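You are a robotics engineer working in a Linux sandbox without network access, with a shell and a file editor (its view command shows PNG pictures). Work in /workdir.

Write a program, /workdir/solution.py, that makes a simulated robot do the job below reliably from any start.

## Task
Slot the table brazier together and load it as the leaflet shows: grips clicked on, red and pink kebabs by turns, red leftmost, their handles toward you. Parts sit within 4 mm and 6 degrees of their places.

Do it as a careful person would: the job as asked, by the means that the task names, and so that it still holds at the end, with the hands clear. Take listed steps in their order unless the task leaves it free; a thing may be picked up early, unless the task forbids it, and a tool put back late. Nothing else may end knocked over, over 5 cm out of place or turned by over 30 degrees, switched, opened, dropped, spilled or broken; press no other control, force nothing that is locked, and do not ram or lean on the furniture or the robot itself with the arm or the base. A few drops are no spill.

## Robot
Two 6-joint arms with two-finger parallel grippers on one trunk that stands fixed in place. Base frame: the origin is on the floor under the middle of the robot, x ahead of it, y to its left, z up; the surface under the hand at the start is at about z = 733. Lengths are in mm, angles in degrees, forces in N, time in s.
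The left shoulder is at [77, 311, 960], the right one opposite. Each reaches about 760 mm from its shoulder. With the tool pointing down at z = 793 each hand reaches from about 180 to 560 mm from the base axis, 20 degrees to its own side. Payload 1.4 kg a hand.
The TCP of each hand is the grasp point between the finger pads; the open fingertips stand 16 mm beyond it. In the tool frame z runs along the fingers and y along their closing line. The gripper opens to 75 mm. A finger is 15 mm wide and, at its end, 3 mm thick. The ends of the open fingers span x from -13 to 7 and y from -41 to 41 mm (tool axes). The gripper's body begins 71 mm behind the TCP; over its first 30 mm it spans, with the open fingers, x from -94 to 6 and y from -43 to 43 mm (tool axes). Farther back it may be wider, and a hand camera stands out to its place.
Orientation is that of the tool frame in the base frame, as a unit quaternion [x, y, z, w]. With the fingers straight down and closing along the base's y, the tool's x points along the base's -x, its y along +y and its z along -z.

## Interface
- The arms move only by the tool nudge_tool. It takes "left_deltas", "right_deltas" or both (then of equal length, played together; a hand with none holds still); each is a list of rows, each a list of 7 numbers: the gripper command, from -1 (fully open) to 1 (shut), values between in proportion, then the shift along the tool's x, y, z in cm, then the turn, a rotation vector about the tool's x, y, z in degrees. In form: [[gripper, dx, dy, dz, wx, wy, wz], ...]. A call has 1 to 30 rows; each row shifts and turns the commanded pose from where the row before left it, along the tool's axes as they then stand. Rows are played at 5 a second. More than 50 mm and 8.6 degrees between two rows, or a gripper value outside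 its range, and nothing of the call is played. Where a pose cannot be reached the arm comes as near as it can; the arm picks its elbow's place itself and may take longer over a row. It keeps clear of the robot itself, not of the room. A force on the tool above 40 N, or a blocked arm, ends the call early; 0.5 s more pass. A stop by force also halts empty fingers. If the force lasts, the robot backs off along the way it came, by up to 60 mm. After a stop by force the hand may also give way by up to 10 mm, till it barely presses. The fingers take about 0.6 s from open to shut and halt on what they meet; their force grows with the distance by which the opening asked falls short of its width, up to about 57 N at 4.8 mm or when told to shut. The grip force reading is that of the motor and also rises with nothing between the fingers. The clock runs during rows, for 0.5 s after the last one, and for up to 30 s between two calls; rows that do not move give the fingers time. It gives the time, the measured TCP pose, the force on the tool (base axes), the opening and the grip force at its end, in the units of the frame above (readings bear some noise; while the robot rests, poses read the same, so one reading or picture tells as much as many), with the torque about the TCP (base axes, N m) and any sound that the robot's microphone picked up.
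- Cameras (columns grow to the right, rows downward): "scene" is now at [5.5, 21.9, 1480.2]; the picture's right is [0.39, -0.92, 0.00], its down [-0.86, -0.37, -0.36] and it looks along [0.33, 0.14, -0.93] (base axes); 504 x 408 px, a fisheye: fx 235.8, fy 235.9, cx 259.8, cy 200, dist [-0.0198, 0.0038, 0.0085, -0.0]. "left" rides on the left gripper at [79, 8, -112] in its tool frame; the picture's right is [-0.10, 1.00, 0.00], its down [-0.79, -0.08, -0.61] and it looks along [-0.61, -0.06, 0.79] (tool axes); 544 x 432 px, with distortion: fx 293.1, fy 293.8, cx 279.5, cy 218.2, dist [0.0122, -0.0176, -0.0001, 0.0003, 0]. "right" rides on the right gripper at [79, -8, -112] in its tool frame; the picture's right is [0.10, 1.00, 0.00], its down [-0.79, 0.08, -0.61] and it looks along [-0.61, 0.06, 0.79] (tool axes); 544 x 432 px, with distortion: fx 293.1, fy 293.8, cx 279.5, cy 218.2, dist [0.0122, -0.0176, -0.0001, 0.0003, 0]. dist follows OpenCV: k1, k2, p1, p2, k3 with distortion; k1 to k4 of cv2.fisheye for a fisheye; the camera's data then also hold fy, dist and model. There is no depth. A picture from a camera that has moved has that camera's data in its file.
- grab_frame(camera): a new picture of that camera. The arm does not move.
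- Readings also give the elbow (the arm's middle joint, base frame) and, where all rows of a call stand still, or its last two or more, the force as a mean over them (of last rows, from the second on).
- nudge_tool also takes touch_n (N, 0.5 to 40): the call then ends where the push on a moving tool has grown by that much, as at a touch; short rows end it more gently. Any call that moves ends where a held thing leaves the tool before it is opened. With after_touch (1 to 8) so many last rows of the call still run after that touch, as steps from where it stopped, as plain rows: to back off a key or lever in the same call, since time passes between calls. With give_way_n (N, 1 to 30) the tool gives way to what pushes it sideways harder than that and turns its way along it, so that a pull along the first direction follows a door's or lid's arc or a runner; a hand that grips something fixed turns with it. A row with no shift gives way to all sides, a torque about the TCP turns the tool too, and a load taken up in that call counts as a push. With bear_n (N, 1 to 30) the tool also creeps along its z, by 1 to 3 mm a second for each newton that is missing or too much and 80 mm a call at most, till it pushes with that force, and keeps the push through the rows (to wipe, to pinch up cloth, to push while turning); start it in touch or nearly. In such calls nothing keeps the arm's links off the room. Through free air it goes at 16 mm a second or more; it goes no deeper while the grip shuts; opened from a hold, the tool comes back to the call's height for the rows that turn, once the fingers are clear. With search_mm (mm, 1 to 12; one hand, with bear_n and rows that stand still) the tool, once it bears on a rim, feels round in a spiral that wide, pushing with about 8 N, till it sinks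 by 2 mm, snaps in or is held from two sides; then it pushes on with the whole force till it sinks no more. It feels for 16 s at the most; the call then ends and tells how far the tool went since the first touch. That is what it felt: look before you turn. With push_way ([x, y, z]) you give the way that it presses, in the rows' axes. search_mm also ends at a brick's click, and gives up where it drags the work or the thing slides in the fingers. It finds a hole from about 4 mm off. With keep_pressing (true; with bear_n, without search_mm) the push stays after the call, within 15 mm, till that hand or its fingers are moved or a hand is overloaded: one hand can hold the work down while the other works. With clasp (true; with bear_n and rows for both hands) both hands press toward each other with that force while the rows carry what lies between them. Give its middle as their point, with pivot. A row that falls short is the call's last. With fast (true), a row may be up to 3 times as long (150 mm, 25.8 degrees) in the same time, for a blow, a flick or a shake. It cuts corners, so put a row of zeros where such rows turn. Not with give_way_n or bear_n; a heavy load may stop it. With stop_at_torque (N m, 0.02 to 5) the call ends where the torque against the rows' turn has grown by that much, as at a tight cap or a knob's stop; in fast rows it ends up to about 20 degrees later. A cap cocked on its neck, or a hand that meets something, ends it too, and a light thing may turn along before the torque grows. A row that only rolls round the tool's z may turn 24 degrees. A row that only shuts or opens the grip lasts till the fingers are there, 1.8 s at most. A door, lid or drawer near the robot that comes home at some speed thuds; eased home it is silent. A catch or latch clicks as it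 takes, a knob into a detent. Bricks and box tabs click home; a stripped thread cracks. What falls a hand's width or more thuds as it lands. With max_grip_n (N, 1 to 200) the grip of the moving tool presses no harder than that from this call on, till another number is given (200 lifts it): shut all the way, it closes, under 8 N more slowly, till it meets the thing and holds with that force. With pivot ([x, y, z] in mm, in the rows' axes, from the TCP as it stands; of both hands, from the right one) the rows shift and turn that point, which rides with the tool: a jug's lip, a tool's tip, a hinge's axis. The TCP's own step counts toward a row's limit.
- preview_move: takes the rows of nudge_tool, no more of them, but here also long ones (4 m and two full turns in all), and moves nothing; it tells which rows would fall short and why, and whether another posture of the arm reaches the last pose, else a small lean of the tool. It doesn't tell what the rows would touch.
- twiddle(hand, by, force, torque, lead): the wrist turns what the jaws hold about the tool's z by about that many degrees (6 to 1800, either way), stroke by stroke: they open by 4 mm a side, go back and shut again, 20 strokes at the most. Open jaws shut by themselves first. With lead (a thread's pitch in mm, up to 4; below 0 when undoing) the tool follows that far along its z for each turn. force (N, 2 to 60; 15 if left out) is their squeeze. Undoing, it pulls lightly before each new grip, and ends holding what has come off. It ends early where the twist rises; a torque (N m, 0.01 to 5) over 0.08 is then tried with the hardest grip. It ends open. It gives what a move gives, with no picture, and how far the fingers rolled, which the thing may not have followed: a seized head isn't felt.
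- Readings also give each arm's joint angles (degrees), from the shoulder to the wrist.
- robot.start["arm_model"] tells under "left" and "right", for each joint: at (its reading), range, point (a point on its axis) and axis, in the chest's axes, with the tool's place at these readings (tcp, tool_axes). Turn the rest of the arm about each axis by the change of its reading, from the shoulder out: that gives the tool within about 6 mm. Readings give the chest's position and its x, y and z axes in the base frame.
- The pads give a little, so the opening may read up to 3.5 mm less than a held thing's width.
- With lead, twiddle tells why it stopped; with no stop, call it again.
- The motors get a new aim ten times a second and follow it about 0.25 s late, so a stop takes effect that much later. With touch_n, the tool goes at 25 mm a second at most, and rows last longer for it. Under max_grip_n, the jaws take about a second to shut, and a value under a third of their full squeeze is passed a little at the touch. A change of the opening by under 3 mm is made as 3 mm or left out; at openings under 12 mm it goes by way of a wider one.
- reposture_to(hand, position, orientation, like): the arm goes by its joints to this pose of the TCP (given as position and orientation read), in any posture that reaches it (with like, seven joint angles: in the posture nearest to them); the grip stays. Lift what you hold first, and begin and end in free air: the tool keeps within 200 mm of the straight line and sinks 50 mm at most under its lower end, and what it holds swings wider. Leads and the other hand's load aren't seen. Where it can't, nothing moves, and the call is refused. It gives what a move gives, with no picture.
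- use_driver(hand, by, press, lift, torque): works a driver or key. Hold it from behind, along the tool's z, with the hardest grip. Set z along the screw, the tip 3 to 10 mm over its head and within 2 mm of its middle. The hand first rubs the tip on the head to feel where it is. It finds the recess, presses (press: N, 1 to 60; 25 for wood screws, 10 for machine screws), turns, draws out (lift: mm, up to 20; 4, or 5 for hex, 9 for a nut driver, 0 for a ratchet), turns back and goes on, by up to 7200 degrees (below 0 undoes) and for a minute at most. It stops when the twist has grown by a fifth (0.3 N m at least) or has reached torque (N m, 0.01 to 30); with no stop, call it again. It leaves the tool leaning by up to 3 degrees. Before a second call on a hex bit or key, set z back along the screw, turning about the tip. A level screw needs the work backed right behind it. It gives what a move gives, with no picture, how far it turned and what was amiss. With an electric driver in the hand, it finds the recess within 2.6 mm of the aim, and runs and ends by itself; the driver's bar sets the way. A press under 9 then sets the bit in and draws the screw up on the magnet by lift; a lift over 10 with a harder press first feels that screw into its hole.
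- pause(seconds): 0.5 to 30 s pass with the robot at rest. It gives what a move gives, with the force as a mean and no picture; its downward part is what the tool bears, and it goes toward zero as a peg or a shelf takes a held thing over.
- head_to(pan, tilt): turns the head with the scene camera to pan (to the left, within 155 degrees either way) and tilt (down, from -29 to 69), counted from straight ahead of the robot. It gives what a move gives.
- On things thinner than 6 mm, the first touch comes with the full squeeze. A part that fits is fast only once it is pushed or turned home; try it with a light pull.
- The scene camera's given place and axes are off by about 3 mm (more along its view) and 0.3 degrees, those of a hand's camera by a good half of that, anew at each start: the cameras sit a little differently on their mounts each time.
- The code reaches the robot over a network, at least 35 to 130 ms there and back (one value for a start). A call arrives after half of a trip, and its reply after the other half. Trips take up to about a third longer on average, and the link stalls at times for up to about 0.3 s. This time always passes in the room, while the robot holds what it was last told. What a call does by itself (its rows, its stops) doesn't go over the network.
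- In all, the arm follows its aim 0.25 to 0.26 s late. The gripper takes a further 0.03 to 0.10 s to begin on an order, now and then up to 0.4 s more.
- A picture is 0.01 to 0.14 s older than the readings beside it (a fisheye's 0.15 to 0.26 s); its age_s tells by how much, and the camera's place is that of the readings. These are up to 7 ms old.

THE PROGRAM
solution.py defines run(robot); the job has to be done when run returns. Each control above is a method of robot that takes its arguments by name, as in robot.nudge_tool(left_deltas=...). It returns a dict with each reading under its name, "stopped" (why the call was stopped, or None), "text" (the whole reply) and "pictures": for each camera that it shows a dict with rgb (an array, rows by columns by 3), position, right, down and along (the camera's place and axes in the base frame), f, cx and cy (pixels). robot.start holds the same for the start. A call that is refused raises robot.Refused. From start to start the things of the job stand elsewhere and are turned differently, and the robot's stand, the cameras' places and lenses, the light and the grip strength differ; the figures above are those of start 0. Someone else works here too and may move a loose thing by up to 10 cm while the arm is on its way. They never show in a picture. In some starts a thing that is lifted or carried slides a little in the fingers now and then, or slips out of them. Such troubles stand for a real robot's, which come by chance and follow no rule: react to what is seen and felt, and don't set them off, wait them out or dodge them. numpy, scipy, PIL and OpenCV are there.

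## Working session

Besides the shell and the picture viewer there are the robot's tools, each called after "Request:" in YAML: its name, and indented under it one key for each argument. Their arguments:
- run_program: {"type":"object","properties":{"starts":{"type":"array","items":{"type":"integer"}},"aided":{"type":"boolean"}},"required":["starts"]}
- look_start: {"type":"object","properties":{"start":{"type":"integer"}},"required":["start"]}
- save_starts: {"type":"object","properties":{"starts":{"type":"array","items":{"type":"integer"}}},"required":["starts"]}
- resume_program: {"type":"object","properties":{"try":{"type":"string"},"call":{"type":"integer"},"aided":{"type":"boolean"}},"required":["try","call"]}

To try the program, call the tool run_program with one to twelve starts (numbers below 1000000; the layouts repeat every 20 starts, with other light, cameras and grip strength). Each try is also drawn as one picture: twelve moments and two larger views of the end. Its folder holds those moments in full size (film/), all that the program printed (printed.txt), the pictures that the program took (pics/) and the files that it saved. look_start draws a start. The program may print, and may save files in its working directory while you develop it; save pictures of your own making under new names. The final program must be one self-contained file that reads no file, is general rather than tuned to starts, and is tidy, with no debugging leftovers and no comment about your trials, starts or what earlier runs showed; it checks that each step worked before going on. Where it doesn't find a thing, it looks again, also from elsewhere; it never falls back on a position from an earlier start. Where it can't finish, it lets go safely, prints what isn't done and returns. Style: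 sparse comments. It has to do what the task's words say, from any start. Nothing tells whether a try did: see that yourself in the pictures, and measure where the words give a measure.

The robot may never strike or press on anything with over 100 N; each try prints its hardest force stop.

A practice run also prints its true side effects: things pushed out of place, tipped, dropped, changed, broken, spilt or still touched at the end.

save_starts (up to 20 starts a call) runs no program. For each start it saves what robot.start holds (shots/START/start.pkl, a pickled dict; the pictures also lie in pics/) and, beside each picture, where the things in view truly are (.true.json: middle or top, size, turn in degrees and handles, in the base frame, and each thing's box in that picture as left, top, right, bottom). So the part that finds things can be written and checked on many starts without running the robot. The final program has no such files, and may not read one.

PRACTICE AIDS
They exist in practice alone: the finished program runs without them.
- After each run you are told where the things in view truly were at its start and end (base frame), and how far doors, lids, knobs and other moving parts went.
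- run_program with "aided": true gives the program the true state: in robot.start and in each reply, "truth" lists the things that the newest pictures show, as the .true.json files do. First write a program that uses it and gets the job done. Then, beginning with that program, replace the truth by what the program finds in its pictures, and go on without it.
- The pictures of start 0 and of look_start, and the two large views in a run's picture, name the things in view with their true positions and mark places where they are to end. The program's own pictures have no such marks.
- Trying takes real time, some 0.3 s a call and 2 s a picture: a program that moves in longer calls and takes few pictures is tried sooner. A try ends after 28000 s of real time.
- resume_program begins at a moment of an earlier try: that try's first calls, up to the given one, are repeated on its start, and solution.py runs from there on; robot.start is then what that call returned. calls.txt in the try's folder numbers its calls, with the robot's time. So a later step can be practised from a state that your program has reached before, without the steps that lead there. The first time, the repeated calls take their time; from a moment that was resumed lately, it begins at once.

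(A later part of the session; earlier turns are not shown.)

```bash
cd /workdir && cat src/i_handling.py
```

```text
from h_grasps import *  # DEV


# ---------------------------------------------------------------- handling

def shows(found):
    return found.ok and found.seen > 5


class Handler(Finder):
    """Picks things up, passes them from hand to hand and puts them down."""

    def __init__(self, robot):
        super().__init__(robot)
        self.grasp, self.origin, self.placed = {}, {}, {}

    def confirm(self, name, *cameras):
        """Makes sure by the first camera that shows it well that the thing is where it is believed to be."""
        if not any(shows(self.observe(camera, [name])[name]) for camera in cameras):
            raise Lost(name)

    def close_on(self, hand, name, g):
        B = self.belief
        width = self.jaws(hand, 0, g.force)
        note("closed", width, to_vector(B.relative(name, hand, g.pose)[0]))  # DEV
        if not max(g.width - 6, 1) < width < g.width + (13 if g.style in ("ledge", "askew") else 4):
            self.jaws(hand, g.opening)
            return False
        B.attach(name, hand)
        self.grasp[hand] = g
        if g.style in ("ledge", "askew"):
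            B.put(name, "end_plate", inv(g.held), [0.01] * 6, hand)
            B.loosen(name, [3, 0.5, 2.5, 3, 4, 1], B.pose(hand))
        else:
            B.loosen(name, [0.7, 4, 0.7, 4, 1, 4], B.pose(hand))
            B.constrain(name, hand, np.eye(4), [99, 0.3, 99, 3 if g.style == "edge" else 0.4, 99, 0.6], g.pose)
        return True

    def let_go(self, hand, name, parent=None):
        self.belief.attach(name, parent)
        self.relax(hand)
        self.jaws(hand, self.grasp[hand].opening)

    def seize(self, hand, name, g):
        """Looks at the thing from above, goes down and shuts the fingers on it."""
        B = self.belief

        def over(height):
            return shift(z=height) @ B.pose(name) @ g.pose

        high = headroom(B, name, B.pose(name), over(0))
        self.park(OTHER[hand])
        self.jaws(hand, g.opening)
        for _ in range(3):
            self.go(hand, over(high))
            self.confirm(name, hand)
            if gap(B.pose(hand), over(high))[0] < 8:
                break
        self.settle(hand, over(high), 2)
        self.glide(hand, over(min(12, high / 2)), 70, within=1.5)
        self.glide(hand, over(0) @ shift(z=g.push), 40, contact=True)
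        note("at grasp", self.lag(hand))  # DEV
        if not self.close_on(hand, name, g):
            self.glide(hand, shift(z=high) @ B.pose(hand))
            raise Setback(f"missed {name}")

    def pick(self, hand, name, g):
        B = self.belief
        self.seize(hand, name, g)
        T, self.origin[name] = B.pose(hand), B.pose(name)
        if self.glide(hand, shift(z=max(headroom(B, name, B.pose(name), T), g.lift)) @ T, 50):
            raise Setback(f"{name} did not come along")
        self.confirm(name, hand, "scene")
        note("in hand", B.opening[hand], to_vector(B.relative(name, hand, g.held)[0]))  # DEV

    def meeting(self, giver, name, choices, costs):
        """A pose in the air at which the other hand can take the thing, and its grasp there."""
        B, taker = self.belief, OTHER[giver]
        local = B.relative(name, giver)[0]
        costs = taking_costs(giver, self.grasp[giver].opening, local, choices, costs)
        usable = [k for k in np.argsort(costs)[:24] if np.isfinite(costs[k])]
        joints = self.rng.uniform((-70, 0, 0, -20, -70, -110), (10, 0, 0, 100, 70, 110), (1500, 6))
        tools = forward(giver, joints * (SIDE[giver], 1, 1, 1, 1, 1))
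        tools[:, :3, 3] = self.rng.uniform((320, -90, 920), (470, 130, 1030), (len(tools), 3))
        spare = B.solve(giver, tools @ shift(z=-40))[1]
        spare = np.minimum(spare, B.solve(giver, tools)[1])
        tools, spare = tools[spare > 8], spare[spare > 8]
        taking = tools[:, None] @ local @ choices.pose[usable]
        spare = np.minimum(spare[:, None], np.minimum(B.solve(taker, taking)[1], B.solve(taker, taking @ shift(z=-55))[1]))
        cost = np.where(spare > 8, 40 / spare, np.inf) + costs[usable]
        cost += 1.5 * (tools[:, None, 2, 2] + taking[..., 2, 2])
        before = dict(B.joints)
        try:
            for i, k in zip(*np.unravel_index(np.argsort(cost, None)[:80], cost.shape)):
                g = choices[usable[k]]
                B.joints[giver] = B.solve(giver, tools[i])[0]
                both = np.array([taking[i, k], taking[i, k] @ shift(z=-55)])
                if (np.isfinite(cost[i, k]) and clearance(B, giver, tools[i], ignore=[taker]) > 25
                        and clearance(B, taker, both, g.opening, [name, giver]).min() > 25
                        and clearance(B, taker, both, g.opening, [name]).min() > 6):
                    return tools[i], g
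        finally:
            B.joints.update(before)
        raise Setback(f"no way to pass {name} over")

    def hand_over(self, giver, name, choices, costs):
        B, taker = self.belief, OTHER[giver]
        T, g = self.meeting(giver, name, choices, costs)

        def before(distance):
            return B.pose(name) @ g.pose @ shift(z=-distance)

        self.park(taker)
        self.go(giver, T)
        self.confirm(name, giver, "scene")
        self.jaws(taker, g.opening)
        self.go(taker, before(55))
        self.confirm(name, taker, giver)
        self.glide(taker, before(42), 60, within=2)
        self.observe(taker, [name])
        self.settle(taker, before(42), 2)
        self.glide(taker, before(0), 50, contact=True)
        note("taking", self.lag(taker))  # DEV
        if not self.close_on(taker, name, g):
            self.glide(taker, B.pose(taker) @ shift(z=-55))
            raise Setback(f"missed {name}")
        self.follow(taker, [B.joints[taker]], contact=True)
        self.relax(giver)
        self.jaws(giver, self.grasp[giver].opening)
        self.glide(giver, B.pose(giver) @ shift(z=-40))
        self.park(giver)
        self.confirm(name, taker, "scene")
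        return g

    def press(self, hand):
        """Pushes straight down, harder and harder, till a snap has been heard."""
        for force in (6, 12, 18, 24, 29, 33):
            if "snap" in self.heard or self.bear(hand, force):
                break
        if self.belief.pressing[hand]:
            self.bear(hand, 0.0)
        return "snap" in self.heard

    def bear(self, hand, force):
        self.belief.pressing[hand] = force
        note("press", force, to_vector(self.belief.pose(hand)), self.lag(hand), self.reply[hand + "_wrist_force"])  # DEV
        return self.follow(hand, [self.aim[hand]], contact=True)

    def lower(self, hand, name, T):
        """Sets the held thing down at T, outside the brazier."""
        B = self.belief

        def over(height):
            return shift(z=height) @ T @ inv(B.relative(name, hand)[0])

        self.park(OTHER[hand])
        self.go(hand, over(50))
        self.observe(hand, [name])
        self.glide(hand, over(10), 60, within=2)
        self.glide(hand, over(-1), 40, contact=True)
        self.let_go(hand, name)
        enter(B, name, B.things[name].kind, settled(B.shape(name), T), 3)
        self.glide(hand, shift(z=60) @ B.pose(hand))
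        self.confirm(name, hand, "scene")

    def misfit(self, name, place):
        return to_vector(inv(place.pose) @ self.belief.relative(name, "base")[0])

    def put(self, hand, name, place):
        """Lowers the held thing into its place and lets go."""
        B, helper, stage = self.belief, OTHER[hand], place.stage
        focus, cameras = [name, "base"], [hand]

        def over(height):
            return shift(z=height) @ B.pose("base") @ place.pose @ inv(B.relative(name, hand)[0])

        def sink(height):
            """Goes down and, if the thing catches, circles till it finds its way."""
            self.glide(hand, over(height), 40, contact=True)
            for radius in (3, 6, None):
                note("down", height, self.misfit(name, place), self.lag(hand))  # DEV
                if self.misfit(name, place)[2] < max(height, stage.snap) + 4.5:
                    return True
                if radius:
                    ring = shift(*np.vstack([circle(radius, 8)] * 2 + [(0, 0)]).T)
                    self.follow(hand, B.solve(hand, ring @ over(height))[0], 20, contact=True)
            return False

        self.park(helper)
        self.go(hand, over(stage.rise))
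        first = self.observe(hand, focus)
        if first["base"].seen > 8 and not first["base"].ok:
            self.confirm("base", "scene")
        self.settle(hand, over(stage.rise), 3)
        B.loosen(name, [0.7, 0.2, 0.7, 0.2, 0.7, 0.2], B.pose(hand))
        mouth = carry(B.pose("base") @ place.pose, [(0, 0, stage.entry)])
        if self.aim_camera(helper, mouth, focus, B.relative(name, "base")[1], (190, 320), 45):
            cameras.insert(0, helper)
        for attempt in range(3):
            self.glide(hand, over(stage.entry + 8), 60, within=2)
            note("blind", self.misfit(name, place))  # DEV
            if not any([shows(self.observe(camera, focus)[name]) for camera in cameras]):
                raise Lost(name)
            note("mouth", self.misfit(name, place), B.spread(name, "base"))  # DEV
            self.settle(hand, over(stage.entry + 8))
            self.heard = ""
            if stage.entry > 10 and not sink(stage.entry - 10):
                continue
            if stage.play[1] > 2:
                self.glide(hand, over(8), 50, within=1)
            if sink(-3) and (not stage.snap or self.press(hand)):
                break
        else:
            self.glide(hand, over(stage.rise))
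            raise Setback(f"{name} does not go in")
        self.let_go(hand, name, "base")
        self.placed[name] = place
        B.loosen(name, [1, 1, 2, 2, 2, 1])
        B.constrain(name, "base", place.pose, stage.play)
        rise = max(headroom(B, name, B.pose(name), B.pose(hand)) + 10, stage.rise / 2)
        self.glide(hand, shift(z=rise) @ B.pose(hand), 70)
        self.confirm(name, *cameras, "scene")
        note("placed", self.misfit(name, place))  # DEV
```

```bash
cd /workdir && cat src/f_motion.py src/c_belief.py
```

```text
from e_search import *  # DEV


# ---------------------------------------------------------------- motion

class Setback(Exception):
    """A step did not work out; the job looks again and retries."""


class Lost(Setback):
    """A thing is not where it was believed to be."""

    def __init__(self, name):
        super().__init__(f"lost sight of {name}")
        self.name = name


PARKED = dict(left=np.array([56.0, -25, 28, 80, 0, 0]), right=np.array([-42.0, -25, 28, 80, 0, 0]))
JOINT_FRICTION = np.array([0.03, 0.24, 0.08, 0.22, 0.24, 0.26])
JOINT_GIVE = np.array([0.17, 0.17, 0.17, 4.0, 4.0, 4.0])


def inside(shape, points, reach=60.0):
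    """Distance of points from a shape, both in its frame; exact only below `reach`."""
    flat = points.reshape(-1, 3).astype(np.float32)
    out = np.full(len(flat), reach, np.float32)
    near = np.flatnonzero(((flat > shape.corners.min(0) - reach) & (flat < shape.corners.max(0) + reach)).all(1))
    if len(near):
        planes, ends, flat = shape.planes.astype(np.float32), np.cumsum(shape.counts), flat[near].T
        heights = [(planes[a:b, :3] @ flat + planes[a:b, 3:]).max(0) for a, b in zip(ends - shape.counts, ends)]
        out[near] = np.minimum(np.min(heights, 0), reach)
    return out.reshape(points.shape[:-1])


def distance_to(belief, names, points, reach=60.0):
    flat = points.reshape(-1, 3).astype(np.float32)
    low, high, out = flat.min(0), flat.max(0), np.full(len(flat), reach, np.float32)
    for name in names:
        T, s = belief.pose(name), belief.shape(name)
        middle = carry(T, [s.middle])[0]
        if norm(middle - np.clip(middle, low, high)) < s.radius + reach:
            T = inv(T).astype(np.float32)
            out = np.minimum(out, inside(s, flat @ T[:3, :3].T + T[:3, 3], reach))
    return out.reshape(points.shape[:-1])


def clearance(belief, hand, tools, opening=None, ignore=(), loads=None, reach=40.0, sink=0.0):
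    """Least distance of the hand, its arm and what it holds from everything else, for each tool pose."""
    if loads is None:
        loads = {name: belief.relative(name, hand)[0] for name in belief.held(hand)}
    shape = hand_shape(hand, round(belief.opening[hand] if opening is None else opening))
    skin = np.vstack([shape.skin] + [carry(T, belief.shape(name).skin) for name, T in loads.items()])
    points = carry(tools, skin)
    names = [n for n in list(belief.things) + [OTHER[hand]] if n not in ignore and n not in loads]
    sparse, own = points[..., ::5, :], arm_spheres(hand, tools)
    x, y, z = np.moveaxis(sparse, -1, 0)
    gaps = [distance_to(belief, names, points, reach), points[..., 2] - belief.floor + sink * (skin[:, 2] > -20),
            np.hypot(x + 10, y) - 90, np.maximum(np.maximum(x - DECK[0], np.abs(y) - DECK[1]), z - DECK[2]),
            y - belief.fence[0], belief.fence[1] - y, own[..., 1] - ARM_RADII - belief.fence[0],
            distance_to(belief, names, own, reach + 55) - ARM_RADII, own[..., 2] - ARM_RADII - TABLE]
    upper_arm = np.concatenate([own[..., :2, :], np.broadcast_to(shoulder(hand) + (15, 0, 0), own[..., :1, :].shape)], -2)
    gaps.append((norm(sparse[..., None, :] - upper_arm[..., None, :, :]) - (35, 35, 50)).min(-1))
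    if reach < 20:
        theirs = np.vstack([carry(belief.pose(name), belief.shape(name).skin) for name in names])
        theirs = theirs[norm(theirs[:, None] - tools[..., :3, 3].reshape(-1, 3)[::7]).min(1) < 200]
        gaps += [inside(shape, carry(inv(tools), theirs), reach)] * (len(theirs) > 0)
    if OTHER[hand] not in ignore:
        other = arm_spheres(OTHER[hand], belief.pose(OTHER[hand]))
        gaps += [(norm(sparse[..., None, :] - other) - ARM_RADII).min(-1),
                 (norm(own[..., None, :] - other) - ARM_RADII - ARM_RADII[:, None]).min(-1)]
    return np.min([g.min(-1) for g in gaps], 0)


def effort(hand, a, b):
    """Roughly the seconds that a move between two sets of joint angles takes."""
    A, B = forward(hand, a), forward(hand, b)
    return np.maximum(norm(A[..., :3, 3] - B[..., :3, 3]) / 200, norm(a - b) / 45)


def plan_path(belief, hand, goal, margin=22.0):
    """Motor angles from here to the goal by a lazy roadmap search, or None."""
    start = belief.joints[hand]
    ends = belief.true_tool(hand, np.array([start, goal]))
    room = clearance(belief, hand, ends)

    def free(joints):
        tools = belief.true_tool(hand, joints)
        away = norm(tools[:, None, :3, 3] - ends[:, :3, 3])
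        needed = np.minimum(margin, (room - 2.5 + 0.12 * away).min(1))
        return clearance(belief, hand, tools, reach=margin + 5) >= needed

    def joined(a, b):
        path = np.linspace(a, b, int(effort(hand, a, b) * 12) + 3)[1:-1]
        return free(path[::3]).all() and free(path).all()

    if joined(start, goal):
        return [goal]
    rng = np.random.default_rng(1)
    for count in (60, 250):
        share = np.r_[np.zeros(4), np.ones(4), np.clip(rng.uniform(-0.2, 1.2, count), 0, 1)]
        offsets = np.c_[rng.normal(-20, 50, count), rng.normal(0, 50, count), rng.uniform(0, 220, count)]
        offsets = np.vstack([np.outer([30, 60, 100, 150] * 2, UP), offsets])
        tilts = np.vstack([np.zeros((8, 6)), np.c_[np.zeros((count, 3)), rng.normal(0, count / 15 + 8, (count, 3))]])
        tools = shift(*offsets.T) @ belief.true_tool(hand, start + share[:, None] * (goal - start)) @ from_vector(tilts)
        nodes, spare = belief.solve(hand, tools)
        nodes = nodes[spare > 2]
        nodes = np.vstack([start, goal, nodes[free(nodes)] if len(nodes) else nodes])
        cost = effort(hand, nodes[:, None], nodes[None]) + 0.3
        cost[0, 1] = cost[1, 0] = np.inf
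        checked = set()
        while len(checked) < 150:
            length, before = dijkstra(np.where(np.isfinite(cost), cost, 0), indices=1, return_predecessors=True)
            if not np.isfinite(length[0]):
                break
            route = [0]
            while route[-1] != 1:
                route.append(before[route[-1]])
            for i, j in zip(route, route[1:]):
                if (i, j) not in checked:
                    checked.add((i, j))
                    if not joined(nodes[i], nodes[j]):
                        cost[i, j] = cost[j, i] = np.inf
                        break
            else:
                return list(nodes[route[1:]])
    return None


class Rig:
    """The robot's arms and cameras, tied to the belief."""

    def __init__(self, robot):
        self.robot, self.belief, self.heard = robot, Belief(), ""
        self.tool, self.lens, self.aim, self.command, self.drag, self.trim, self.asked = ({} for _ in range(7))
        self.take(robot.start)
        for camera, picture in robot.start["pictures"].items():
            self.mount(camera, picture)
        for hand in HANDS:
            self.aim[hand] = self.command[hand] = self.belief.joints[hand]
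            self.drag[hand], self.trim[hand], self.asked[hand] = np.zeros(6), np.zeros(6), 75.0

    def take(self, reply):
        self.reply = reply
        self.heard += str(reply.get("heard") or "")
        for hand in HANDS:
            T = shift(*reply[hand + "_position"])
            T[:3, :3] = Rotation.from_quat(reply[hand + "_orientation"]).as_matrix()
            self.tool[hand] = T
            self.belief.read(hand, T, reply[hand + "_grip_width"])
        return reply

    def mount(self, camera, picture):
        C = frame(picture["right"], picture["down"], picture["along"], picture["position"])
        C[:3, :3] = Rotation.from_matrix(C[:3, :3]).as_matrix()
        if camera in HANDS:
            C = inv(self.tool[camera]) @ C
            if norm(C[:3, 3] - CAMERA_PLACE[camera]) < 4:
                C[:3, 3] = CAMERA_PLACE[camera]
        self.belief.mounts[camera], self.lens[camera] = C, View(camera, picture)

    def picture(self, camera):
        picture = self.robot.grab_frame(camera=camera)["pictures"][camera]
        if camera not in HANDS:
            self.mount(camera, picture)
        return View(camera, picture)

    def play(self, hand, commands, **options):
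        """Sends the steps between commanded motor angles as rows. Returns why the move was stopped, or None."""
        far, angle = gap(forward(hand, commands[:-1]), forward(hand, commands[1:]))
        counts = np.maximum(far / 47, angle / 8).astype(int) + 1
        pieces = [np.linspace(a, b, n, False) for a, b, n in zip(commands, commands[1:], counts)]
        poses = forward(hand, np.vstack(pieces + [commands[-1]]))
        steps = to_vector(inv(poses[:-1]) @ poses[1:]) * (0.1, 0.1, 0.1, 1, 1, 1)
        rows = np.c_[np.full(len(steps), 1 - self.asked[hand] / 37.5), steps].tolist()
        for k in range(0, len(rows), 30):
            try:
                reply = self.take(self.robot.nudge_tool(**{hand + "_deltas": rows[k:k + 30]}, **options))
                stopped = reply["stopped"] or "out of reach" * ("out of reach" in reply["text"])
            except self.robot.Refused:
                stopped = "refused"
            if stopped:
                self.aim[hand] = self.belief.joints[hand]
                self.command[hand] = self.aim[hand] + self.lead(hand, self.aim[hand]) + self.drag[hand]
                return stopped
        return None

    def lead(self, hand, joints):
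        """What the command needs beyond the motor angles to bear the load."""
        return self.trim[hand] - JOINT_GIVE * self.belief.torques(hand, joints, links=False)

    def follow(self, hand, path, speed=220.0, contact=False, **options):
        """Moves through motor angles, leading each joint by its friction. In contact the lag is kept."""
        knots = [self.aim[hand]] + list(path)
        dense = np.vstack([np.linspace(a, b, 30)[k > 0:] for k, (a, b) in enumerate(zip(knots, knots[1:]))])
        tools = forward(hand, dense)
        far, angle = gap(tools[:-1], tools[1:])
        rows = np.r_[0, np.cumsum(np.maximum(far / (speed / 5), angle / min(7.0, speed / 15)) + 1e-6)]
        steps = np.ones(int(rows[-1]) + 1)
        if len(steps) > 2:
            steps = np.r_[0.5, steps, 0.4]
        marks = np.r_[0, np.cumsum(steps), steps.sum()] * rows[-1] / steps.sum()
        joints = np.column_stack([np.interp(marks, rows, column) for column in dense.T])
        drags = [self.drag[hand]]
        for step in np.diff(joints, axis=0):
            drags.append(np.clip(drags[-1] + 4 * step, -JOINT_FRICTION, JOINT_FRICTION))
        commands = joints + drags + self.lead(hand, joints)
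        commands[0] = self.command[hand]
        commands[1:] = np.clip(commands[1:], *LIMITS)
        self.aim[hand], self.drag[hand], self.command[hand] = joints[-1], drags[-1], commands[-1]
        stopped = self.play(hand, commands, **options)
        if not contact and not stopped:
            miss = 0.75 * (self.aim[hand] - self.belief.joints[hand])
            self.aim[hand] = self.aim[hand] - miss
            if self.belief.held(hand):
                self.trim[hand] = self.trim[hand] + miss
            else:
                self.command[hand] = self.command[hand] - miss
        return stopped

    def relax(self, hand):
        """Ends all pushing and bearing, so that the hand stays put when it lets go."""
        self.aim[hand], self.trim[hand], self.drag[hand] = self.belief.joints[hand], np.zeros(6), np.zeros(6)
        self.play(hand, np.linspace(self.command[hand], self.aim[hand], 4))
        self.command[hand] = self.aim[hand]

    def lag(self, hand):
        """How far the tool stands from where it was sent."""
        return self.tool[hand][:3, 3] - forward(hand, self.aim[hand])[:3, 3]

    def settle(self, hand, T, within=1.2, tries=3):
        """Takes out what the soft joints leave between the tool and T."""
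        for _ in range(tries):
            A = self.belief.pose(hand)
            if max(norm((A - T)[:3, 3] * (1, 1, 0.5)), 2 * gap(A, T)[1]) < within:
                break
            if self.follow(hand, [self.belief.solve(hand, T)[0]], 60):
                raise Setback("the hand met something")

    def travel(self, hand, goal, margin=22.0):
        """Free move around everything, to motor angles."""
        if norm(goal - self.belief.joints[hand]) < 0.3:
            return
        path = plan_path(self.belief, hand, goal, margin)
        if path is None:
            raise Setback("no way there")
        if self.follow(hand, path, 150 if self.belief.held(hand) else 220):
            raise Setback("the move was stopped")
        if gap(self.tool[hand], forward(hand, goal))[0] > 20:
            raise Setback("the arm fell short")

    def go(self, hand, T, margin=22.0):
        goal, spare = self.belief.solve(hand, T)
        if spare < 0:
            raise Setback("out of reach")
        self.travel(hand, goal, margin)

    def park(self, hand):
        if norm(PARKED[hand] - self.belief.joints[hand]) > 4:
            self.travel(hand, PARKED[hand])

    def glide(self, hand, T, speed=80.0, within=None, **options):
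        """Straight move. Returns why it was stopped, or None."""
        A = self.belief.true_tool(hand, self.aim[hand])
        step = to_vector(inv(A) @ T)
        shares = np.linspace(0, 1, int(norm(step[:3]) / 15 + norm(step[3:]) / 6) + 2)[1:]
        path, spare = self.belief.solve(hand, A @ from_vector(shares[:, None] * step))
        if spare.min() < -1.5:
            raise Setback("out of reach")
        stopped = self.follow(hand, path, speed, **options)
        if within and not stopped:
            self.settle(hand, T, within)
        return stopped

    def jaws(self, hand, opening, force=200):
        self.asked[hand] = float(np.clip(opening, 0, 75))
        self.play(hand, np.zeros((2, 6)), max_grip_n=force)
        return self.belief.opening[hand]
from b_shapes import *  # DEV


# ---------------------------------------------------------------- belief

CAMERA_PLACE = {"left": (79, 7.7, -112), "right": (79, -7.7, -112)}
ARM_ERRORS = dict(zero=[0.7, 0.7, 0.7, 2.4, 2.4, 3.6], sag=[0.04, 0.08, 0.3, 0.6], stand=[15, 15, 12, 0.5, 1.1, 0.01],
                  play=[0.08, 0.08, 0.08, 0.1, 0.1, 0.1], mount=[1.2, 1.2, 1.9, 0.2, 0.2, 0.2])
SAG = np.array([0.05, 0.03, 0.55, 0.8])
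MASS = dict(end_plate=(0.45, (0, 0, 47)), side_plate=(0.45, (0, 0, 37)), grate=(0.45, (0, 0, 3)),
            briquette=(0.07, (0, 0, 0)), red_kebab=(0.08, (-10, 0, 0)), pink_kebab=(0.08, (-10, 0, 0)))


class Belief:
    """Extended Kalman filter over the errors of arms and cameras and the poses of all things."""

    def __init__(self):
        self.x, self.P, self.blocks = np.zeros(0), np.zeros((0, 0)), {}
        self.things, self.joints, self.opening, self.mounts = {}, {}, {}, {}
        self.pressing = dict.fromkeys(HANDS, 0.0)
        self.fence, self.floor, self.front = np.array([-600.0, 800.0]), TABLE, 180.0
        for hand in HANDS:
            for part, sigma in ARM_ERRORS.items():
                self.renew((hand, part), sigma)
            usual = shift(400, 250 * SIDE[hand], 850) @ DOWN
            self.joints[hand] = backward(hand, usual)[0]
            self.constrain(hand, None, usual, [6, 6, 6, 99, 99, 99])
        self.renew(("scene", "mount"), [3, 3, 5, 0.35, 0.35, 0.35])

    def renew(self, key, sigma):
        if key not in self.blocks:
            self.blocks[key] = slice(len(self.x), len(self.x) + len(sigma))
            self.x, self.P = np.pad(self.x, (0, len(sigma))), np.pad(self.P, (0, len(sigma)))
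        b = self.blocks[key]
        self.x[b] = self.P[b] = self.P[:, b] = 0
        self.P[b, b] = np.diag(np.square(sigma))

    def value(self, *key):
        return self.x[self.blocks[key]]

    def read(self, hand, tool, opening):
        joints = backward(hand, tool)[0]
        moved = np.abs(joints - self.joints[hand])
        keep = np.exp(-moved / 20 - moved.sum() / 200)
        b = self.blocks[hand, "play"]
        self.x[b] *= keep
        self.P[b] *= keep[:, None]
        self.P[:, b] *= keep
        self.P[b, b] += np.diag((1 - keep ** 2) * np.square(ARM_ERRORS["play"]))
        self.joints[hand], self.opening[hand] = joints, opening

    def held(self, hand):
        return [name for name, thing in self.things.items() if thing.parent == hand]

    def torques(self, hand, joints, links=True):
        """Torque on the joints from pressing down, from what the hand holds and perhaps from the arm itself, N m."""
        frames = chain(hand, joints)
        origin = [f[..., :3, 3] for f in frames]
        masses = [(1, 1.0, (origin[1] + origin[2]) / 2), (2, 1.2, (origin[2] + origin[3]) / 2),
                  (3, 0.6, origin[4]), (5, 0.7, carry(frames[6], [(-38, 0, -95)])[..., 0, :])] * links
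        masses.append((5, -self.pressing[hand] / 9.81, carry(frames[6], [(0, 0, 10)])[..., 0, :]))
        for name in self.held(hand):
            thing = self.things[name]
            mass, point = MASS.get(thing.kind, (0, (0, 0, 0)))
            masses.append((5, mass, carry(frames[6] @ thing.local, [point])[..., 0, :]))
        out = np.zeros_like(joints)
        for k in range(1, 6):
            axis = frames[k][..., :3, "xyz".index(LINKS[k][0])]
            for link, mass, p in masses:
                if link >= k:
                    lever = p - origin[k]
                    out[..., k] += 0.00981 * mass * (lever[..., 0] * axis[..., 1] - lever[..., 1] * axis[..., 0])
        return out

    def joint_error(self, hand, joints):
        torque = self.torques(hand, joints)[..., 1:5]
        error = np.zeros_like(joints) + self.value(hand, "zero") + self.value(hand, "play")
        error[..., 1:5] += torque * (SAG + self.value(hand, "sag"))
        return error, torque

    def stand(self, hand):
        return shift(*shoulder(hand)) @ from_vector(self.value(hand, "stand")) @ shift(*-shoulder(hand))

    def true_tool(self, hand, joints):
        return self.stand(hand) @ forward(hand, joints + self.joint_error(hand, joints)[0])

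    def solve(self, hand, T):
        """Motor angles that put the tool truly at T, and the degrees to spare."""
        true, stretch = backward(hand, inv(self.stand(hand)) @ T)
        joints = true - self.joint_error(hand, true)[0]
        joints = true - self.joint_error(hand, joints)[0]
        limit = np.minimum(joints - LIMITS[0], LIMITS[1] - joints).min(-1)
        return joints, np.minimum(limit, stretch / 2)

    def locate(self, name):
        """Pose of a hand, camera or thing, and how it moves with the state."""
        G = np.zeros((6, len(self.x)))
        if name is None:
            return np.eye(4), G
        if name in HANDS:
            error, torque = self.joint_error(name, self.joints[name])
            frames = self.stand(name) @ np.array(chain(name, self.joints[name] + error))
            twists = np.column_stack([adjoint(f)[:, 3 + "xyz".index(link[0])] for f, link in zip(frames, LINKS)])
            G[:, self.blocks[name, "zero"]] = G[:, self.blocks[name, "play"]] = twists
            G[:, self.blocks[name, "sag"]] = twists[:, 1:5] * torque
            G[:, self.blocks[name, "stand"]] = adjoint(shift(*frames[0][:3, 3]))
            return frames[6], G
        if name in self.things:
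            parent, local, key = self.things[name].parent, self.things[name].local, (name,)
        else:
            parent, local, key = name[0] if name[0] in HANDS else None, self.mounts[name[0]], name
        T, G = self.locate(parent)
        T = T @ local
        G[:, self.blocks[key]] += adjoint(T @ shift(*self.value(*key)[:3]))
        return T @ from_vector(self.value(*key)), G

    def pose(self, name):
        return self.locate(name)[0]

    def shape(self, name):
        if name in HANDS:
            return hand_shape(name, round(4 * self.opening[name]) / 4)
        return SHAPES[self.things[name].kind]

    def named(self, *kinds):
        return [name for name, thing in self.things.items() if thing.kind in kinds]

    def put(self, name, kind, T, sigma, parent=None):
        """Starts a thing afresh at T (given in the parent's frame), with deviations along its own axes."""
        self.things[name] = SimpleNamespace(kind=kind, parent=parent, local=np.array(T))
        self.renew((name,), sigma)

    def attach(self, name, parent):
        (T, G), (F, H), b = self.locate(name), self.locate(parent), self.blocks[name,]
        A = np.eye(len(self.x))
        A[b] = adjoint(inv(T)) @ (G - H)
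        self.P = A @ self.P @ A.T
        self.x[b] = 0
        self.things[name].parent, self.things[name].local = parent, inv(F) @ T

    def loosen(self, name, sigma, axes=None):
        """Allows for a motion of the thing, along its own axes or along those of the pose `axes`."""
        A = np.eye(6) if axes is None else adjoint(inv(self.pose(name)) @ axes)
        b = self.blocks[name,]
        self.P[b, b] += A @ np.diag(np.square(sigma)) @ A.T

    def relative(self, name, other, at=np.eye(4)):
        """Pose of `name` seen from `other`, and its Jacobian along the axes of `at` on `name`."""
        (T, G), (F, H) = self.locate(name), self.locate(other)
        return inv(F) @ T @ at, adjoint(inv(T @ at)) @ (G - H)

    def spread(self, name, other=None, at=np.eye(4)):
        H = self.relative(name, other, at)[1]
        return np.sqrt(np.maximum(np.diag(H @ self.P @ H.T), 0))

    def constrain(self, name, other, wanted, sigma, at=np.eye(4)):
        """Takes in that frame `at` on the thing stands at `wanted` on the other, within sigma."""
        T, H = self.relative(name, other, at)
        K = self.P @ H.T @ np.linalg.inv(H @ self.P @ H.T + np.diag(np.square(sigma)))
        self.x += K @ to_vector(inv(T) @ wanted)
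        self.P -= K @ H @ self.P
        self.P = (self.P + self.P.T) / 2

    def solids(self, names, near=None, reach=0.0):
        """Face planes of the named things' solids, perhaps only of things near some points."""
        parts = []
        for name in names:
            T, s = self.pose(name), self.shape(name)
            if near is None or norm(near - carry(T, [s.middle])).min() < s.radius + reach:
                parts.append((s.planes @ inv(T), s.counts, s.colours, np.full(len(s.counts), name)))
        if not parts:
            return None
        planes, counts, colours, owners = (np.concatenate(column) for column in zip(*parts))
        return SimpleNamespace(planes=planes, starts=np.cumsum(counts) - counts, counts=counts, colours=colours,
                               owners=owners)
```

```bash
cd /workdir && cat src/g_looking.py; cat dev/hook.py dev/rec.py dev/driver_resume.py dev/t9.py dev/mock.py dev/t12.py
```

```text
from f_motion import *  # DEV
def note(*words): pass  # DEV


# ---------------------------------------------------------------- looking

LANDMARKS = ("base", "grate", "briquette", "end_plate", "side_plate", "grip", "tray", "red_kebab", "pink_kebab")


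def centre(belief, name):
    return carry(belief.pose(name), [belief.shape(name).middle])[0]


def viewpoints(belief, hand, targets, distances, rng, count=500):
    """Random tool poses from which the hand's camera sees one of the points past the fingers."""
    targets = np.atleast_2d(targets)
    targets = targets[rng.integers(len(targets), size=count)]
    way = targets - shoulder(hand)
    joints = np.zeros((count, 6))
    joints[:, 0] = np.arctan2(way[:, 1], way[:, 0]) / DEG
    joints[:, 3:] = rng.uniform((25, -45, -105), (105, 45, 105), (count, 3))
    tools = forward(hand, joints)
    rays = unit(np.c_[rng.uniform(-0.38, -0.1, count), rng.uniform(-0.2, 0.2, count), np.ones(count)])
    seen = CAMERA_PLACE[hand] + rays * rng.uniform(*distances, (count, 1))
    tools[:, :3, 3] = targets - np.einsum("nij,nj->ni", tools[:, :3, :3], seen)
    joints, spare = belief.solve(hand, tools)
    return joints[spare > 6]


def doubt_after(belief, view, names, H, root):
    """Log volume of the uncertainty of H x that a picture of these things would leave."""
    information = np.eye(root.shape[1])
    E = visible_edges(belief, view, names)
    if E is not None:
        J = np.einsum("nk,nkr->nr", E.across, linearise(belief, view, E, root)[1])
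        information += (J.T * E.count * np.where(norm(E.contrast) > 0, 0.5, 0.15) / E.sigma ** 2) @ J
    A = H @ root
    return np.linalg.slogdet(A @ np.linalg.solve(information, A.T) + 0.04 * np.eye(len(H)))[1] / 2


class Watcher(Rig):
    """Keeps the belief true to the pictures."""

    def __init__(self, robot):
        super().__init__(robot)
        self.rng = np.random.default_rng(0)

    def slack(self, name):
        """How a thing may have moved unnoticed: in the fingers, in its seat or on the table."""
        parent = self.belief.things[name].parent
        if parent in HANDS:
            return [4, 0.5, 4, 1.5, 8, 1.5], self.belief.pose(parent)
        return ([2, 2, 3, 2, 2, 2] if parent else [6, 6, 0.3, 0.3, 0.3, 4]), shift(*centre(self.belief, name))

    def observe(self, camera, focus=(), extra=3):
        """Takes a picture and fits the things in focus and a few others. Returns the fits by name."""
        self.view = self.picture(camera)
        B, view = self.belief, self.view
        if camera in HANDS and not B.held(camera) and B.spread(view.key, camera)[1] > 0.12:
            fit(B, view, [camera])
        names = B.named(*LANDMARKS)
        E = visible_edges(B, view, names)
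        weight = np.zeros(len(names)) if E is None else np.bincount(
            E.owner, E.count * np.where(norm(E.contrast) > 0, 1, 0.3), len(names))
        others = [names[k] for k in np.argsort(-weight) if weight[k] > 6 and names[k] not in focus]
        anchors = [name for name in others if B.things[name].parent not in HANDS]
        if anchors and B.spread(view.key, anchors[0])[3:].max() > 1.0:
            fit(B, view, anchors[:6])
        fits = {name: track(B, view, name) for name in others[:extra]}
        fits.update({name: track(B, view, name, self.slack(name)) for name in focus})
        return fits

    def aim_camera(self, hand, targets, names, H, distances=(230, 330), margin=35.0, tries=14):
        """Takes the hand to where a picture of the named things tells most about H x."""
        B = self.belief
        joints = viewpoints(B, hand, targets, distances, self.rng)[:90]
        if len(joints):
            joints = joints[clearance(B, hand, B.true_tool(hand, joints), reach=margin + 5) >= margin][:tries]
        variance, axes = np.linalg.eigh(B.P)
        root, here, costs = axes * np.sqrt(np.maximum(variance, 0)), B.joints[hand], []
        for candidate in joints:
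            B.joints[hand] = candidate
            costs.append(doubt_after(B, self.lens[hand], names, H, root) + 0.25 * effort(hand, here, candidate))
        B.joints[hand] = here
        for k in np.argsort(costs)[:3]:
            if plan_path(B, hand, joints[k], 0.75 * margin) is not None:
                self.travel(hand, joints[k], 0.75 * margin)
                return True
        return False

    def calibrate(self, hand, views=6):
        """Learns how the arm's readings err, from views of the things on its side of the table."""
        B = self.belief
        names = B.named(*LANDMARKS)
        targets = [centre(B, n) for n in names if (centre(B, n)[1] - 30) * SIDE[hand] > -120]
        H = np.vstack([np.eye(len(B.x))[B.blocks[hand, part]] / np.c_[ARM_ERRORS[part]] * 6
                       for part in ("zero", "sag", "stand")])
        for k in range(views):
            wary = B.spread(hand)[3:].max() > 1.0
            if self.aim_camera(hand, targets, names, H, (330, 400) if wary else (230, 340), 80 if wary else 45):
                self.observe(hand, extra=6)
        self.park(hand)


COUNTS = dict(leaflet=1, tray=1, base=1, grate=1, rack=1, side_plate=2, red_kebab=3, pink_kebab=3, briquette=2, grip=2,
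              end_plate=2)
KINDS = {kind + (str(k + 1) if count > 1 else ""): kind for kind, count in COUNTS.items() for k in range(count)}
TALLEST = TABLE + 132


class Finder(Watcher):
    """Finds the things that the belief lacks."""

    def __init__(self, robot):
        super().__init__(robot)
        self.calibrated, self.inspected = set(), set()

    def missing(self, *kinds):
        return [name for name, kind in KINDS.items() if kind in kinds and name not in self.belief.things]

    def forget(self, name):
        self.belief.things.pop(name, None)
        self.inspected.discard(name)

    def overview(self, pan):
        self.take(self.robot.head_to(pan=pan, tilt=58))
        B = self.belief
        self.view = self.picture("scene")
        for name in B.named("base", "tray"):
            track(B, self.view, name, ([45, 45, 0.3, 0.2, 0.2, 10], shift(*centre(B, name))))
        shot, spots = Snapshot(B, self.view), table_spots(150, TABLE)
        if not B.things:
            B.front = np.percentile(spots[shot.lookup(shot.like, spots, channel=WOOD) > 0.6, 0], 1) - 8
        for name in B.named("grate", "briquette", "grip", "red_kebab", "pink_kebab", "end_plate"):
            if B.things[name].parent is None and is_gone(B, shot, name):
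                self.forget(name)
        note("fills", *FILLS); FILLS.clear()  # DEV
        return shot

    def glance(self, points, shots, distances):
        """Adds a picture of the points by a free hand, from a side that the earlier ones were not taken from."""
        B, options, target = self.belief, [], points.mean(0)
        seen = unit(np.array([B.mounts["scene"][:3, 3]] + [shot.pose[:3, 3] for shot in shots]) - target)
        for hand in [hand for hand in HANDS if not B.held(hand) and target[1] * SIDE[hand] > -150]:
            lens, joints = self.lens[hand], viewpoints(B, hand, target, distances, self.rng, 800)[:200]
            if len(joints):
                tools = B.true_tool(hand, joints)
                cameras = tools @ B.mounts[hand]
                uv = lens.project(carry(inv(cameras), points))
                shown = (lens.inside(uv, 15) > sample(silhouette(B, lens, B.pose(lens.key), [hand], 8), uv)).mean(1)
                ways = unit(cameras[:, :3, 3] - target)
                novelty = np.minimum(np.arccos((ways @ seen.T).max(1)) / DEG, 25) - 60 * np.maximum(0.8 - ways[:, 2], 0)
                costs = 2 * effort(hand, B.joints[hand], joints) - novelty - 80 * shown - target[1] * SIDE[hand] / 10
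                clear = clearance(B, hand, tools, ignore=[OTHER[hand]]) > 30
                options += [(cost, hand, j) for cost, j in zip(costs[clear], joints[clear])]
        for _, hand, joints in sorted(options, key=lambda option: option[0])[:5]:
            if not B.held(OTHER[hand]):
                self.park(OTHER[hand])
            if plan_path(B, hand, joints) is not None:
                self.travel(hand, joints)
                self.observe(hand, extra=4)
                shots.append(Snapshot(B, self.view))
                return True
        return False

    def spot_all(self, shot):
        for name, kind in KINDS.items():
            if name not in self.belief.things and kind != "end_plate":
                spot(self.belief, shot, name, "racked_sides" if kind == "rack" else kind, self.rng)

    def find_end_plates(self, shots):
        """These may stand, lie or lean, also on one another; it takes several views to tell."""
        B, names = self.belief, self.missing("end_plate")
        spots = table_spots(B.front + 20, TABLE + 40)
        dark = shots[0].lookup(cv2.erode(shots[0].evidence(B), square(3)), spots, channel=DARK) > 0.5
        if dark.sum() < 15:
            dark = norm(spots - centre(B, "rack") - (130, 0, 0)) < 120
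        for _ in range(4):
            self.glance(self.rng.choice(spots[dark], 60), shots, (300, 420))
        self.shots = shots  # DEV
        agreement = place_end_plates(B, shots, names, self.rng)
        note("end plates", agreement)  # DEV
        self.inspected |= {name for name in names if agreement[name] > 0.33}

    def inspect(self, name):
        """Settles from near whether a grip stands or lies, and which side its pocket is on."""
        B, shots = self.belief, []
        for _ in range(3):
            if not self.glance(carry(B.pose(name), B.shape(name).corners), shots, (190, 250)):
                break
            flat = shift(*centre(B, name)[:2], TABLE) @ turn("z", heading(B.pose(name)))
            rests = flat, flat @ shift(0, 13, 6.5) @ turn("x", 90)
            if adopt(B, self.view, name, "grip", [(T, 0.25) for T in rests]):
                pocket, standing = pocket_side(B, self.view, name), B.pose(name)[2, 2] > 0.5
                note("pocket", name, standing, round(pocket, 3))  # DEV
                if pocket < -0.05:
                    enter(B, name, "grip", B.pose(name) @ shift(z=26) @ turn("y", 180), 1.5)
                    fit(B, self.view, [name])
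                if standing or abs(pocket) > 0.05:
                    return self.inspected.add(name)
        raise Lost(name)

    def search(self, *kinds):
        """Looks over the table by the head's camera, and for missing things of these kinds also by the hands'."""
        B, plain = self.belief, set(kinds) - {"end_plate"}
        B.floor = TALLEST
        try:
            for hand in HANDS:
                self.park(hand)
            for pan in (0, 25, -25):
                if pan == 0 or self.missing(*plain):
                    shots = [self.overview(pan)]
                    self.spot_all(shots[0])
            if "tray" in B.things and "rack" in B.things:
                B.fence = np.array([min(B.pose("tray")[1, 3] - 380, -600), B.pose("rack")[1, 3] + 450])
            for hand in sorted(set(HANDS) - self.calibrated, reverse=True):
                self.calibrate(hand)
                self.calibrated.add(hand)
            if self.missing(*kinds):
                self.shut_free_hands()
            for y, x in zip(*grid((330, 0, -330), (320, 600))):
                if self.missing(*plain) and self.glance(np.c_[circle(120, 12, x, y), [TABLE] * 12], shots, (360, 440)):
                    self.spot_all(shots.pop())
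            if self.missing(*set(kinds) - plain):
                self.find_end_plates(shots)
        finally:
            B.floor = TABLE

    def shut_free_hands(self):
        for hand in HANDS:
            if not self.belief.held(hand):
                self.jaws(hand, 4)
import sys,os,time,pickle; sys.path[:0]=['/workdir/src','/workdir/dev']
import d_vision, g_looking
from draw import *
from rec import Recorder
np.set_printoptions(precision=1,suppress=True,linewidth=170)
LOG=None; T0=time.time()
def log(*a):
    global LOG
    if LOG is None: LOG=open('dev.log','a')
    print(*a,file=LOG,flush=True)
def truth_things(B,truth,sig=1.5,seed=0):
    cnt={}; rng=np.random.default_rng(seed)
    for t in truth:
        k,T=true_pose(t); sg=[sig,sig,.3,.1,.1,1]
        if 'plate' in k: sg=[sig,sig,.5,1,.3,1]
        if k in('grate','briquette','grip'): T[2,3]+=TABLE-carry(T,SHAPES[k].corners)[:,2].min()
        if t['tilt']>45: sg=[sig,.5,sig,.5,1,.5] if k=='grip' else [2,2,2,2,2,2]
        if 'kebab' in k:
            sg=[2,sig,.5,3,1,1]; T[2,3]=751.7
        cnt[k]=cnt.get(k,0)+1; n=k if k in('base','grate') else f'{k}{cnt[k]}'; B.put(n,k,T,sg)
        if k=='end_plate' and t['tilt'] in(98,99) and t['centre'][2]<=745: snap(B,n)
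    sp=min(B.named('side_plate'),key=lambda n:B.pose(n)[0,3])
    B.put('rack','rack',shift(*B.pose(sp)[:2,3],TABLE)@turn('z',-90),[1]*6)
    kb=B.named('red_kebab','pink_kebab')
    B.put('tray','tray',shift(*np.mean([carry(B.pose(n),[[-35,0,0]])[0] for n in kb],0)[:2],TABLE)@turn('z',heading(B.pose(kb[0]))),[2,2,.3,.1,.1,1])
    B.fence=np.array([B.pose('tray')[1,3]-380,B.pose('rack')[1,3]+450])
def watch(cls):
    "logs each observation and keeps picture + belief"
    pic,obs=cls.picture,cls.observe
    def picture(s,c):
        s._view=pic(s,c); s._before=pickle.dumps(slim(s.belief)); return s._view
    def observe(s,c,focus=(),*a,**k):
        r=obs(s,c,focus,*a,**k); n=s.robot.n
        txt=' '.join(f"{short(n_)}{'*' if n_ in focus else ''}:{f.seen:.0f}/{f.quality*100:.0f}/{f.step:.1f}" for n_,f in r.items())
        log(f'  [{n}] {c[0].upper()} {txt}')
        v=s._view; os.makedirs('obs',exist_ok=True)
        pickle.dump((c,dict(rgb=v.rgb.astype('u1'),f=v.focal[0],fy=v.focal[1],cx=v.centre[0],cy=v.centre[1],dist=v.dist,model='fish' if v.fisheye else ''),s._before,slim(s.belief),txt),open(f'obs/{n}.pk','wb'))
        return r
    cls.picture,cls.observe=picture,observe
def slim(B):
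    import copy; B=copy.copy(B); return B
def short(n): return {'end_':'E','side':'S','grat':'G','briq':'Q','grip':'g','red_':'r','pink':'p','base':'B','tray':'T'}.get(n[:4],n)+(n[-1] if n[-1].isdigit() else '')
def checkpoint(R,tag=''):
    d={k:v for k,v in R.__dict__.items() if k not in('robot','_view','_before','reply','view','shots')}
    pickle.dump(d,open(f'ck{R.robot.n}.pk','wb')); log(f'CHECKPOINT {R.robot.n} {tag} t={time.time()-T0:.0f}')
def restore(R,run,n):
    R.__dict__.update(pickle.load(open(f'/workdir/runs/{run}/ck{n}.pk','rb'))); R.robot.n=n; R.take(R.robot.start)
def state(R,h):
    r=R.reply; return f"lag{R.lag(h)} F{np.array(r[h+'_wrist_force'])} w{r[h+'_grip_width']} gf{r[h+'_gripper_force']} {r['stopped'] or ''}"
def snap(B,name):
    T=B.pose(name); p=T[:3,3]
    W=shift(p[0],p[1],0)@turn('z',heading(T))@turn('x',99.0); W[2,3]+=TABLE-carry(W,B.shape(name).corners)[:,2].min()
    B.put(name,'end_plate',W,[.2]*6); B.loosen(name,[1.5,1.5,0,0,0,1],shift(*carry(W,[(0,0,62)])[0]))
def upgrade(R):
    B=R.belief
    if not hasattr(B,'pressing'): B.pressing=dict.fromkeys(HANDS,0.0)
def tr(R,key):
    return [(t['centre'],t['yaw'],t['tilt']) for t in R.robot.truth if key in t['name']]

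def err(B,n,tr):
    k=B.things[n].kind; T=B.pose(n); c=carry(T,[SHAPES[k].middle])[0]
    ts=[true_pose(t)[1] for t in tr if KIND.get(t['name'])==k]
    if not ts: return ''
    W=min(ts,key=lambda W:norm(carry(W,[SHAPES[k].middle])[0]-c))
    return f"{norm(carry(W,[SHAPES[k].middle])[0]-c):.0f}/{abs(wrap(heading(T)-heading(W),180)):.0f}"+(f"/{np.arccos(np.clip(T[:3,2]@W[:3,2],-1,1))/DEG:.0f}" if k in('grip','end_plate') else '')
def errs(B,tr): return ' '.join(f'{short(n)}:{err(B,n,tr)}' for n in B.things if err(B,n,tr))
def notes():
    for m in ('g_looking','i_handling','j_job'): __import__(m).note=lambda *a:log('   ',*a)
import pickle,copy,os,time
class Recorder:
    "wraps the robot; logs calls and replies"
    def __init__(s,robot):
        s.r=robot; s.start=robot.start; s.Refused=robot.Refused; s.n=0; s.npic=0; s.f=open('log.pkl','ab'); s.truth=robot.start.get('truth')
        s.dump('start',{},robot.start)
    def dump(s,name,kw,r):
        r=dict(r); r['pictures']={c:{k:v for k,v in p.items() if k!='rgb'} for c,p in (r.get('pictures') or {}).items()}
        pickle.dump((s.n,name,kw,r),s.f); s.f.flush()
    def __getattr__(s,name):
        f=getattr(s.r,name)
        def g(**kw):
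            s.n+=1; r=f(**kw); s.dump(name,kw,r)
            if r.get('truth') is not None: s.truth=r['truth']
            return r
        return g
def load(run):
    out=[]
    with open(run+'/log.pkl','rb') as f:
        while True:
            try: out.append(pickle.load(f))
            except EOFError: return out
import sys; sys.path[:0]=['/workdir/src','/workdir/dev']
import i_handling,j_job,traceback
from j_job import *
from hook import *
i_handling.note=j_job.note=lambda *a:log('   ',*a)
watch(Watcher)
KEY=dict(end_plate='end plate',side_plate='side plate',grate='grate',briquette='briq',grip='grip',red_kebab='lamb',pink_kebab='minced')
def run(robot):
    R=Job(Recorder(robot)); restore(R,'022_start19',239); B=R.belief
    try:
        for st in STAGES:
            for k in range(8):
                if not R.places(st): break
                checkpoint(R,st.kind); R.advance(st); log(tr(R,KEY[st.kind]))
        checkpoint(R,'end')
    except Exception: log(traceback.format_exc())
# whole job on the kinematic mock
from mock import *
import i_handling,j_job
from j_job import *
D=truths(); V='-v' in sys.argv
class Fake(Job):
    def observe(s,c,focus=(),extra=3): s.pics+=1; return {n:SimpleNamespace(ok=True,seen=99,quality=1,step=0) for n in focus}
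    def close_on(s,hand,name,g):
        s.robot.w[hand]=g.width; s.asked[hand]=g.width; s.grasp[hand]=g; s.belief.put(name,s.belief.things[name].kind,inv(g.held),[.1]*6,hand); s.story+=hand[0].upper(); return True
    def lead(s,hand,j): return j*0
    def aim_camera(s,*a,**k): return False
    def check(s): pass
    def press(s,h): return True
    def let_go(s,hand,name,parent=None):
        Job.let_go(s,hand,name,parent)
        if parent: s.belief.things[name].local=s._place.pose; s.story+=f'{s._place.spot[1]} '
        else: s.story+='_'
    def put(s,hand,name,place): s._place=place; Job.put(s,hand,name,place)
if V: i_handling.note=j_job.note=lambda *a:print('>>',*a) if a[0] in('choose','put','relay','slide') else None
for s in [int(a) for a in sys.argv[1:] if a[0]!='-']:
    R=Fake(Mock(s)); B=R.belief; truth_things(B,D[s]); R.pics=0; R.story=''; t=time.time(); R.calibrated=set(HANDS); R.inspected=set(B.things)
    try:
        for k in HANDS: R.park(k)
        for k in range(70):
            if R.step(): break
        else: R.story+='LOOP'
    except Exception as e:
        R.story+=f' !!{e!r}'
        if V:
            from t12 import why
            P=next(filter(None,map(R.places,STAGES))); k=P[0].stage.kind
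            for h in HANDS:
                for n in R.at_hand(k):
                    if not B.things[n].parent: print('pick',n); why(B,h,n,B.pose(n),grasps_at(h,k,B.pose(n)),top=3)
                for p in P: print('seat'); why(B,h,n,B.pose('base')@p.pose,grasps(k),p.stage.rise,4)
    print(s,B.pose('base')[:2,3],R.story,f'calls {R.robot.n} pics {R.pics} {time.time()-t:.0f}s',flush=True)
# kinematic stand-in for the robot: rows are played exactly, pictures are not looked at
from hook import *
import hook,re
def truths():
    D={}
    for l in open('/workdir/truths.txt'):
        if l.startswith('---'): cur=int(l.split()[1]); D[cur]=[]; continue
        m=re.match(r'\s+(.*?) \[(.*?)\] \[(.*?)\] (\S+) (\S+)',l)
        D[cur].append(dict(name=m[1],centre=eval(m[2]),size=eval(m[3]),yaw=float(m[4]),tilt=float(m[5])))
    return D
class Mock:
    Refused=RuntimeError
    def __init__(s,start):
        s.start=pickle.load(open(f'/workdir/shots/{start}/start.pkl','rb')); s.n=0; s.rows=0
        s.T={h:tool_of(s.start,h) for h in HANDS}; s.w={h:75. for h in HANDS}; s.width=lambda h:0
    def reply(s):
        r=dict(stopped=None,text='',clock=s.rows/5)
        for h in HANDS:
            r.update({h+'_position':s.T[h][:3,3].copy(),h+'_orientation':Rotation.from_matrix(s.T[h][:3,:3]).as_quat(),h+'_grip_width':s.w[h],h+'_wrist_force':[0,0,0],h+'_gripper_force':0})
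        return r
    def nudge_tool(s,**kw):
        s.n+=1
        for h in HANDS:
            for r in kw.get(h+'_deltas',[]):
                v=np.array(r[1:])*(10,10,10,1,1,1); assert norm(v[:3])<=50 and norm(v[3:])<=8.6,v
                s.T[h]=s.T[h]@from_vector(v); s.w[h]=max((1-r[0])*37.5,s.width(h)); s.rows+=1
        return s.reply()
    def head_to(s,**kw): s.n+=1; return s.reply()
    def pause(s,**kw): s.n+=1; return s.reply()
from mock import *
from j_job import *
def load(run,n):
    R=Job(Mock(19)); R.__dict__.update(pickle.load(open(glob.glob(f'/workdir/runs/{run}*/ck{n}.pk')[0],'rb'))); return R
import glob
def why(B,h,name,T,G,rise=0,top=8):
    tools=T@G.pose; lifted=shift(z=np.maximum(headroom(B,name,T,tools),np.maximum(G.lift,rise)))@tools
    c=awkwardness(B,h,tools,lifted)+G.cost
    for k in np.argsort(c)[:top]:
        if np.isfinite(c[k]):
            pts=carry(np.array([tools[k],lifted[k]]),hand_shape(h,G.opening[k]).skin)
            d={n:distance_to(B,[n],pts).min().round(1) for n in B.things if n!=name}
            print(h,k,c[k].round(1),G.pose[k][:3,3],G.pose[k][:3,2],'low',lowest(h,tools[k:k+1],G.opening[k:k+1]),{n:float(v) for n,v in d.items() if v<9},clearance(B,h,np.array([tools[k],lifted[k]]),G.opening[k],(name,OTHER[h]),{},12,12))
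if __name__=='__main__':
    R=load('021',205); B=R.belief; name='briquette1'
    for h in HANDS:
        why(B,h,name,B.pose(name),grasps_at(h,'briquette',B.pose(name)),top=3)
        for p in R.places(STAGES[3]): why(B,h,name,B.pose('base')@p.pose,grasps('briquette'),90,4)
```

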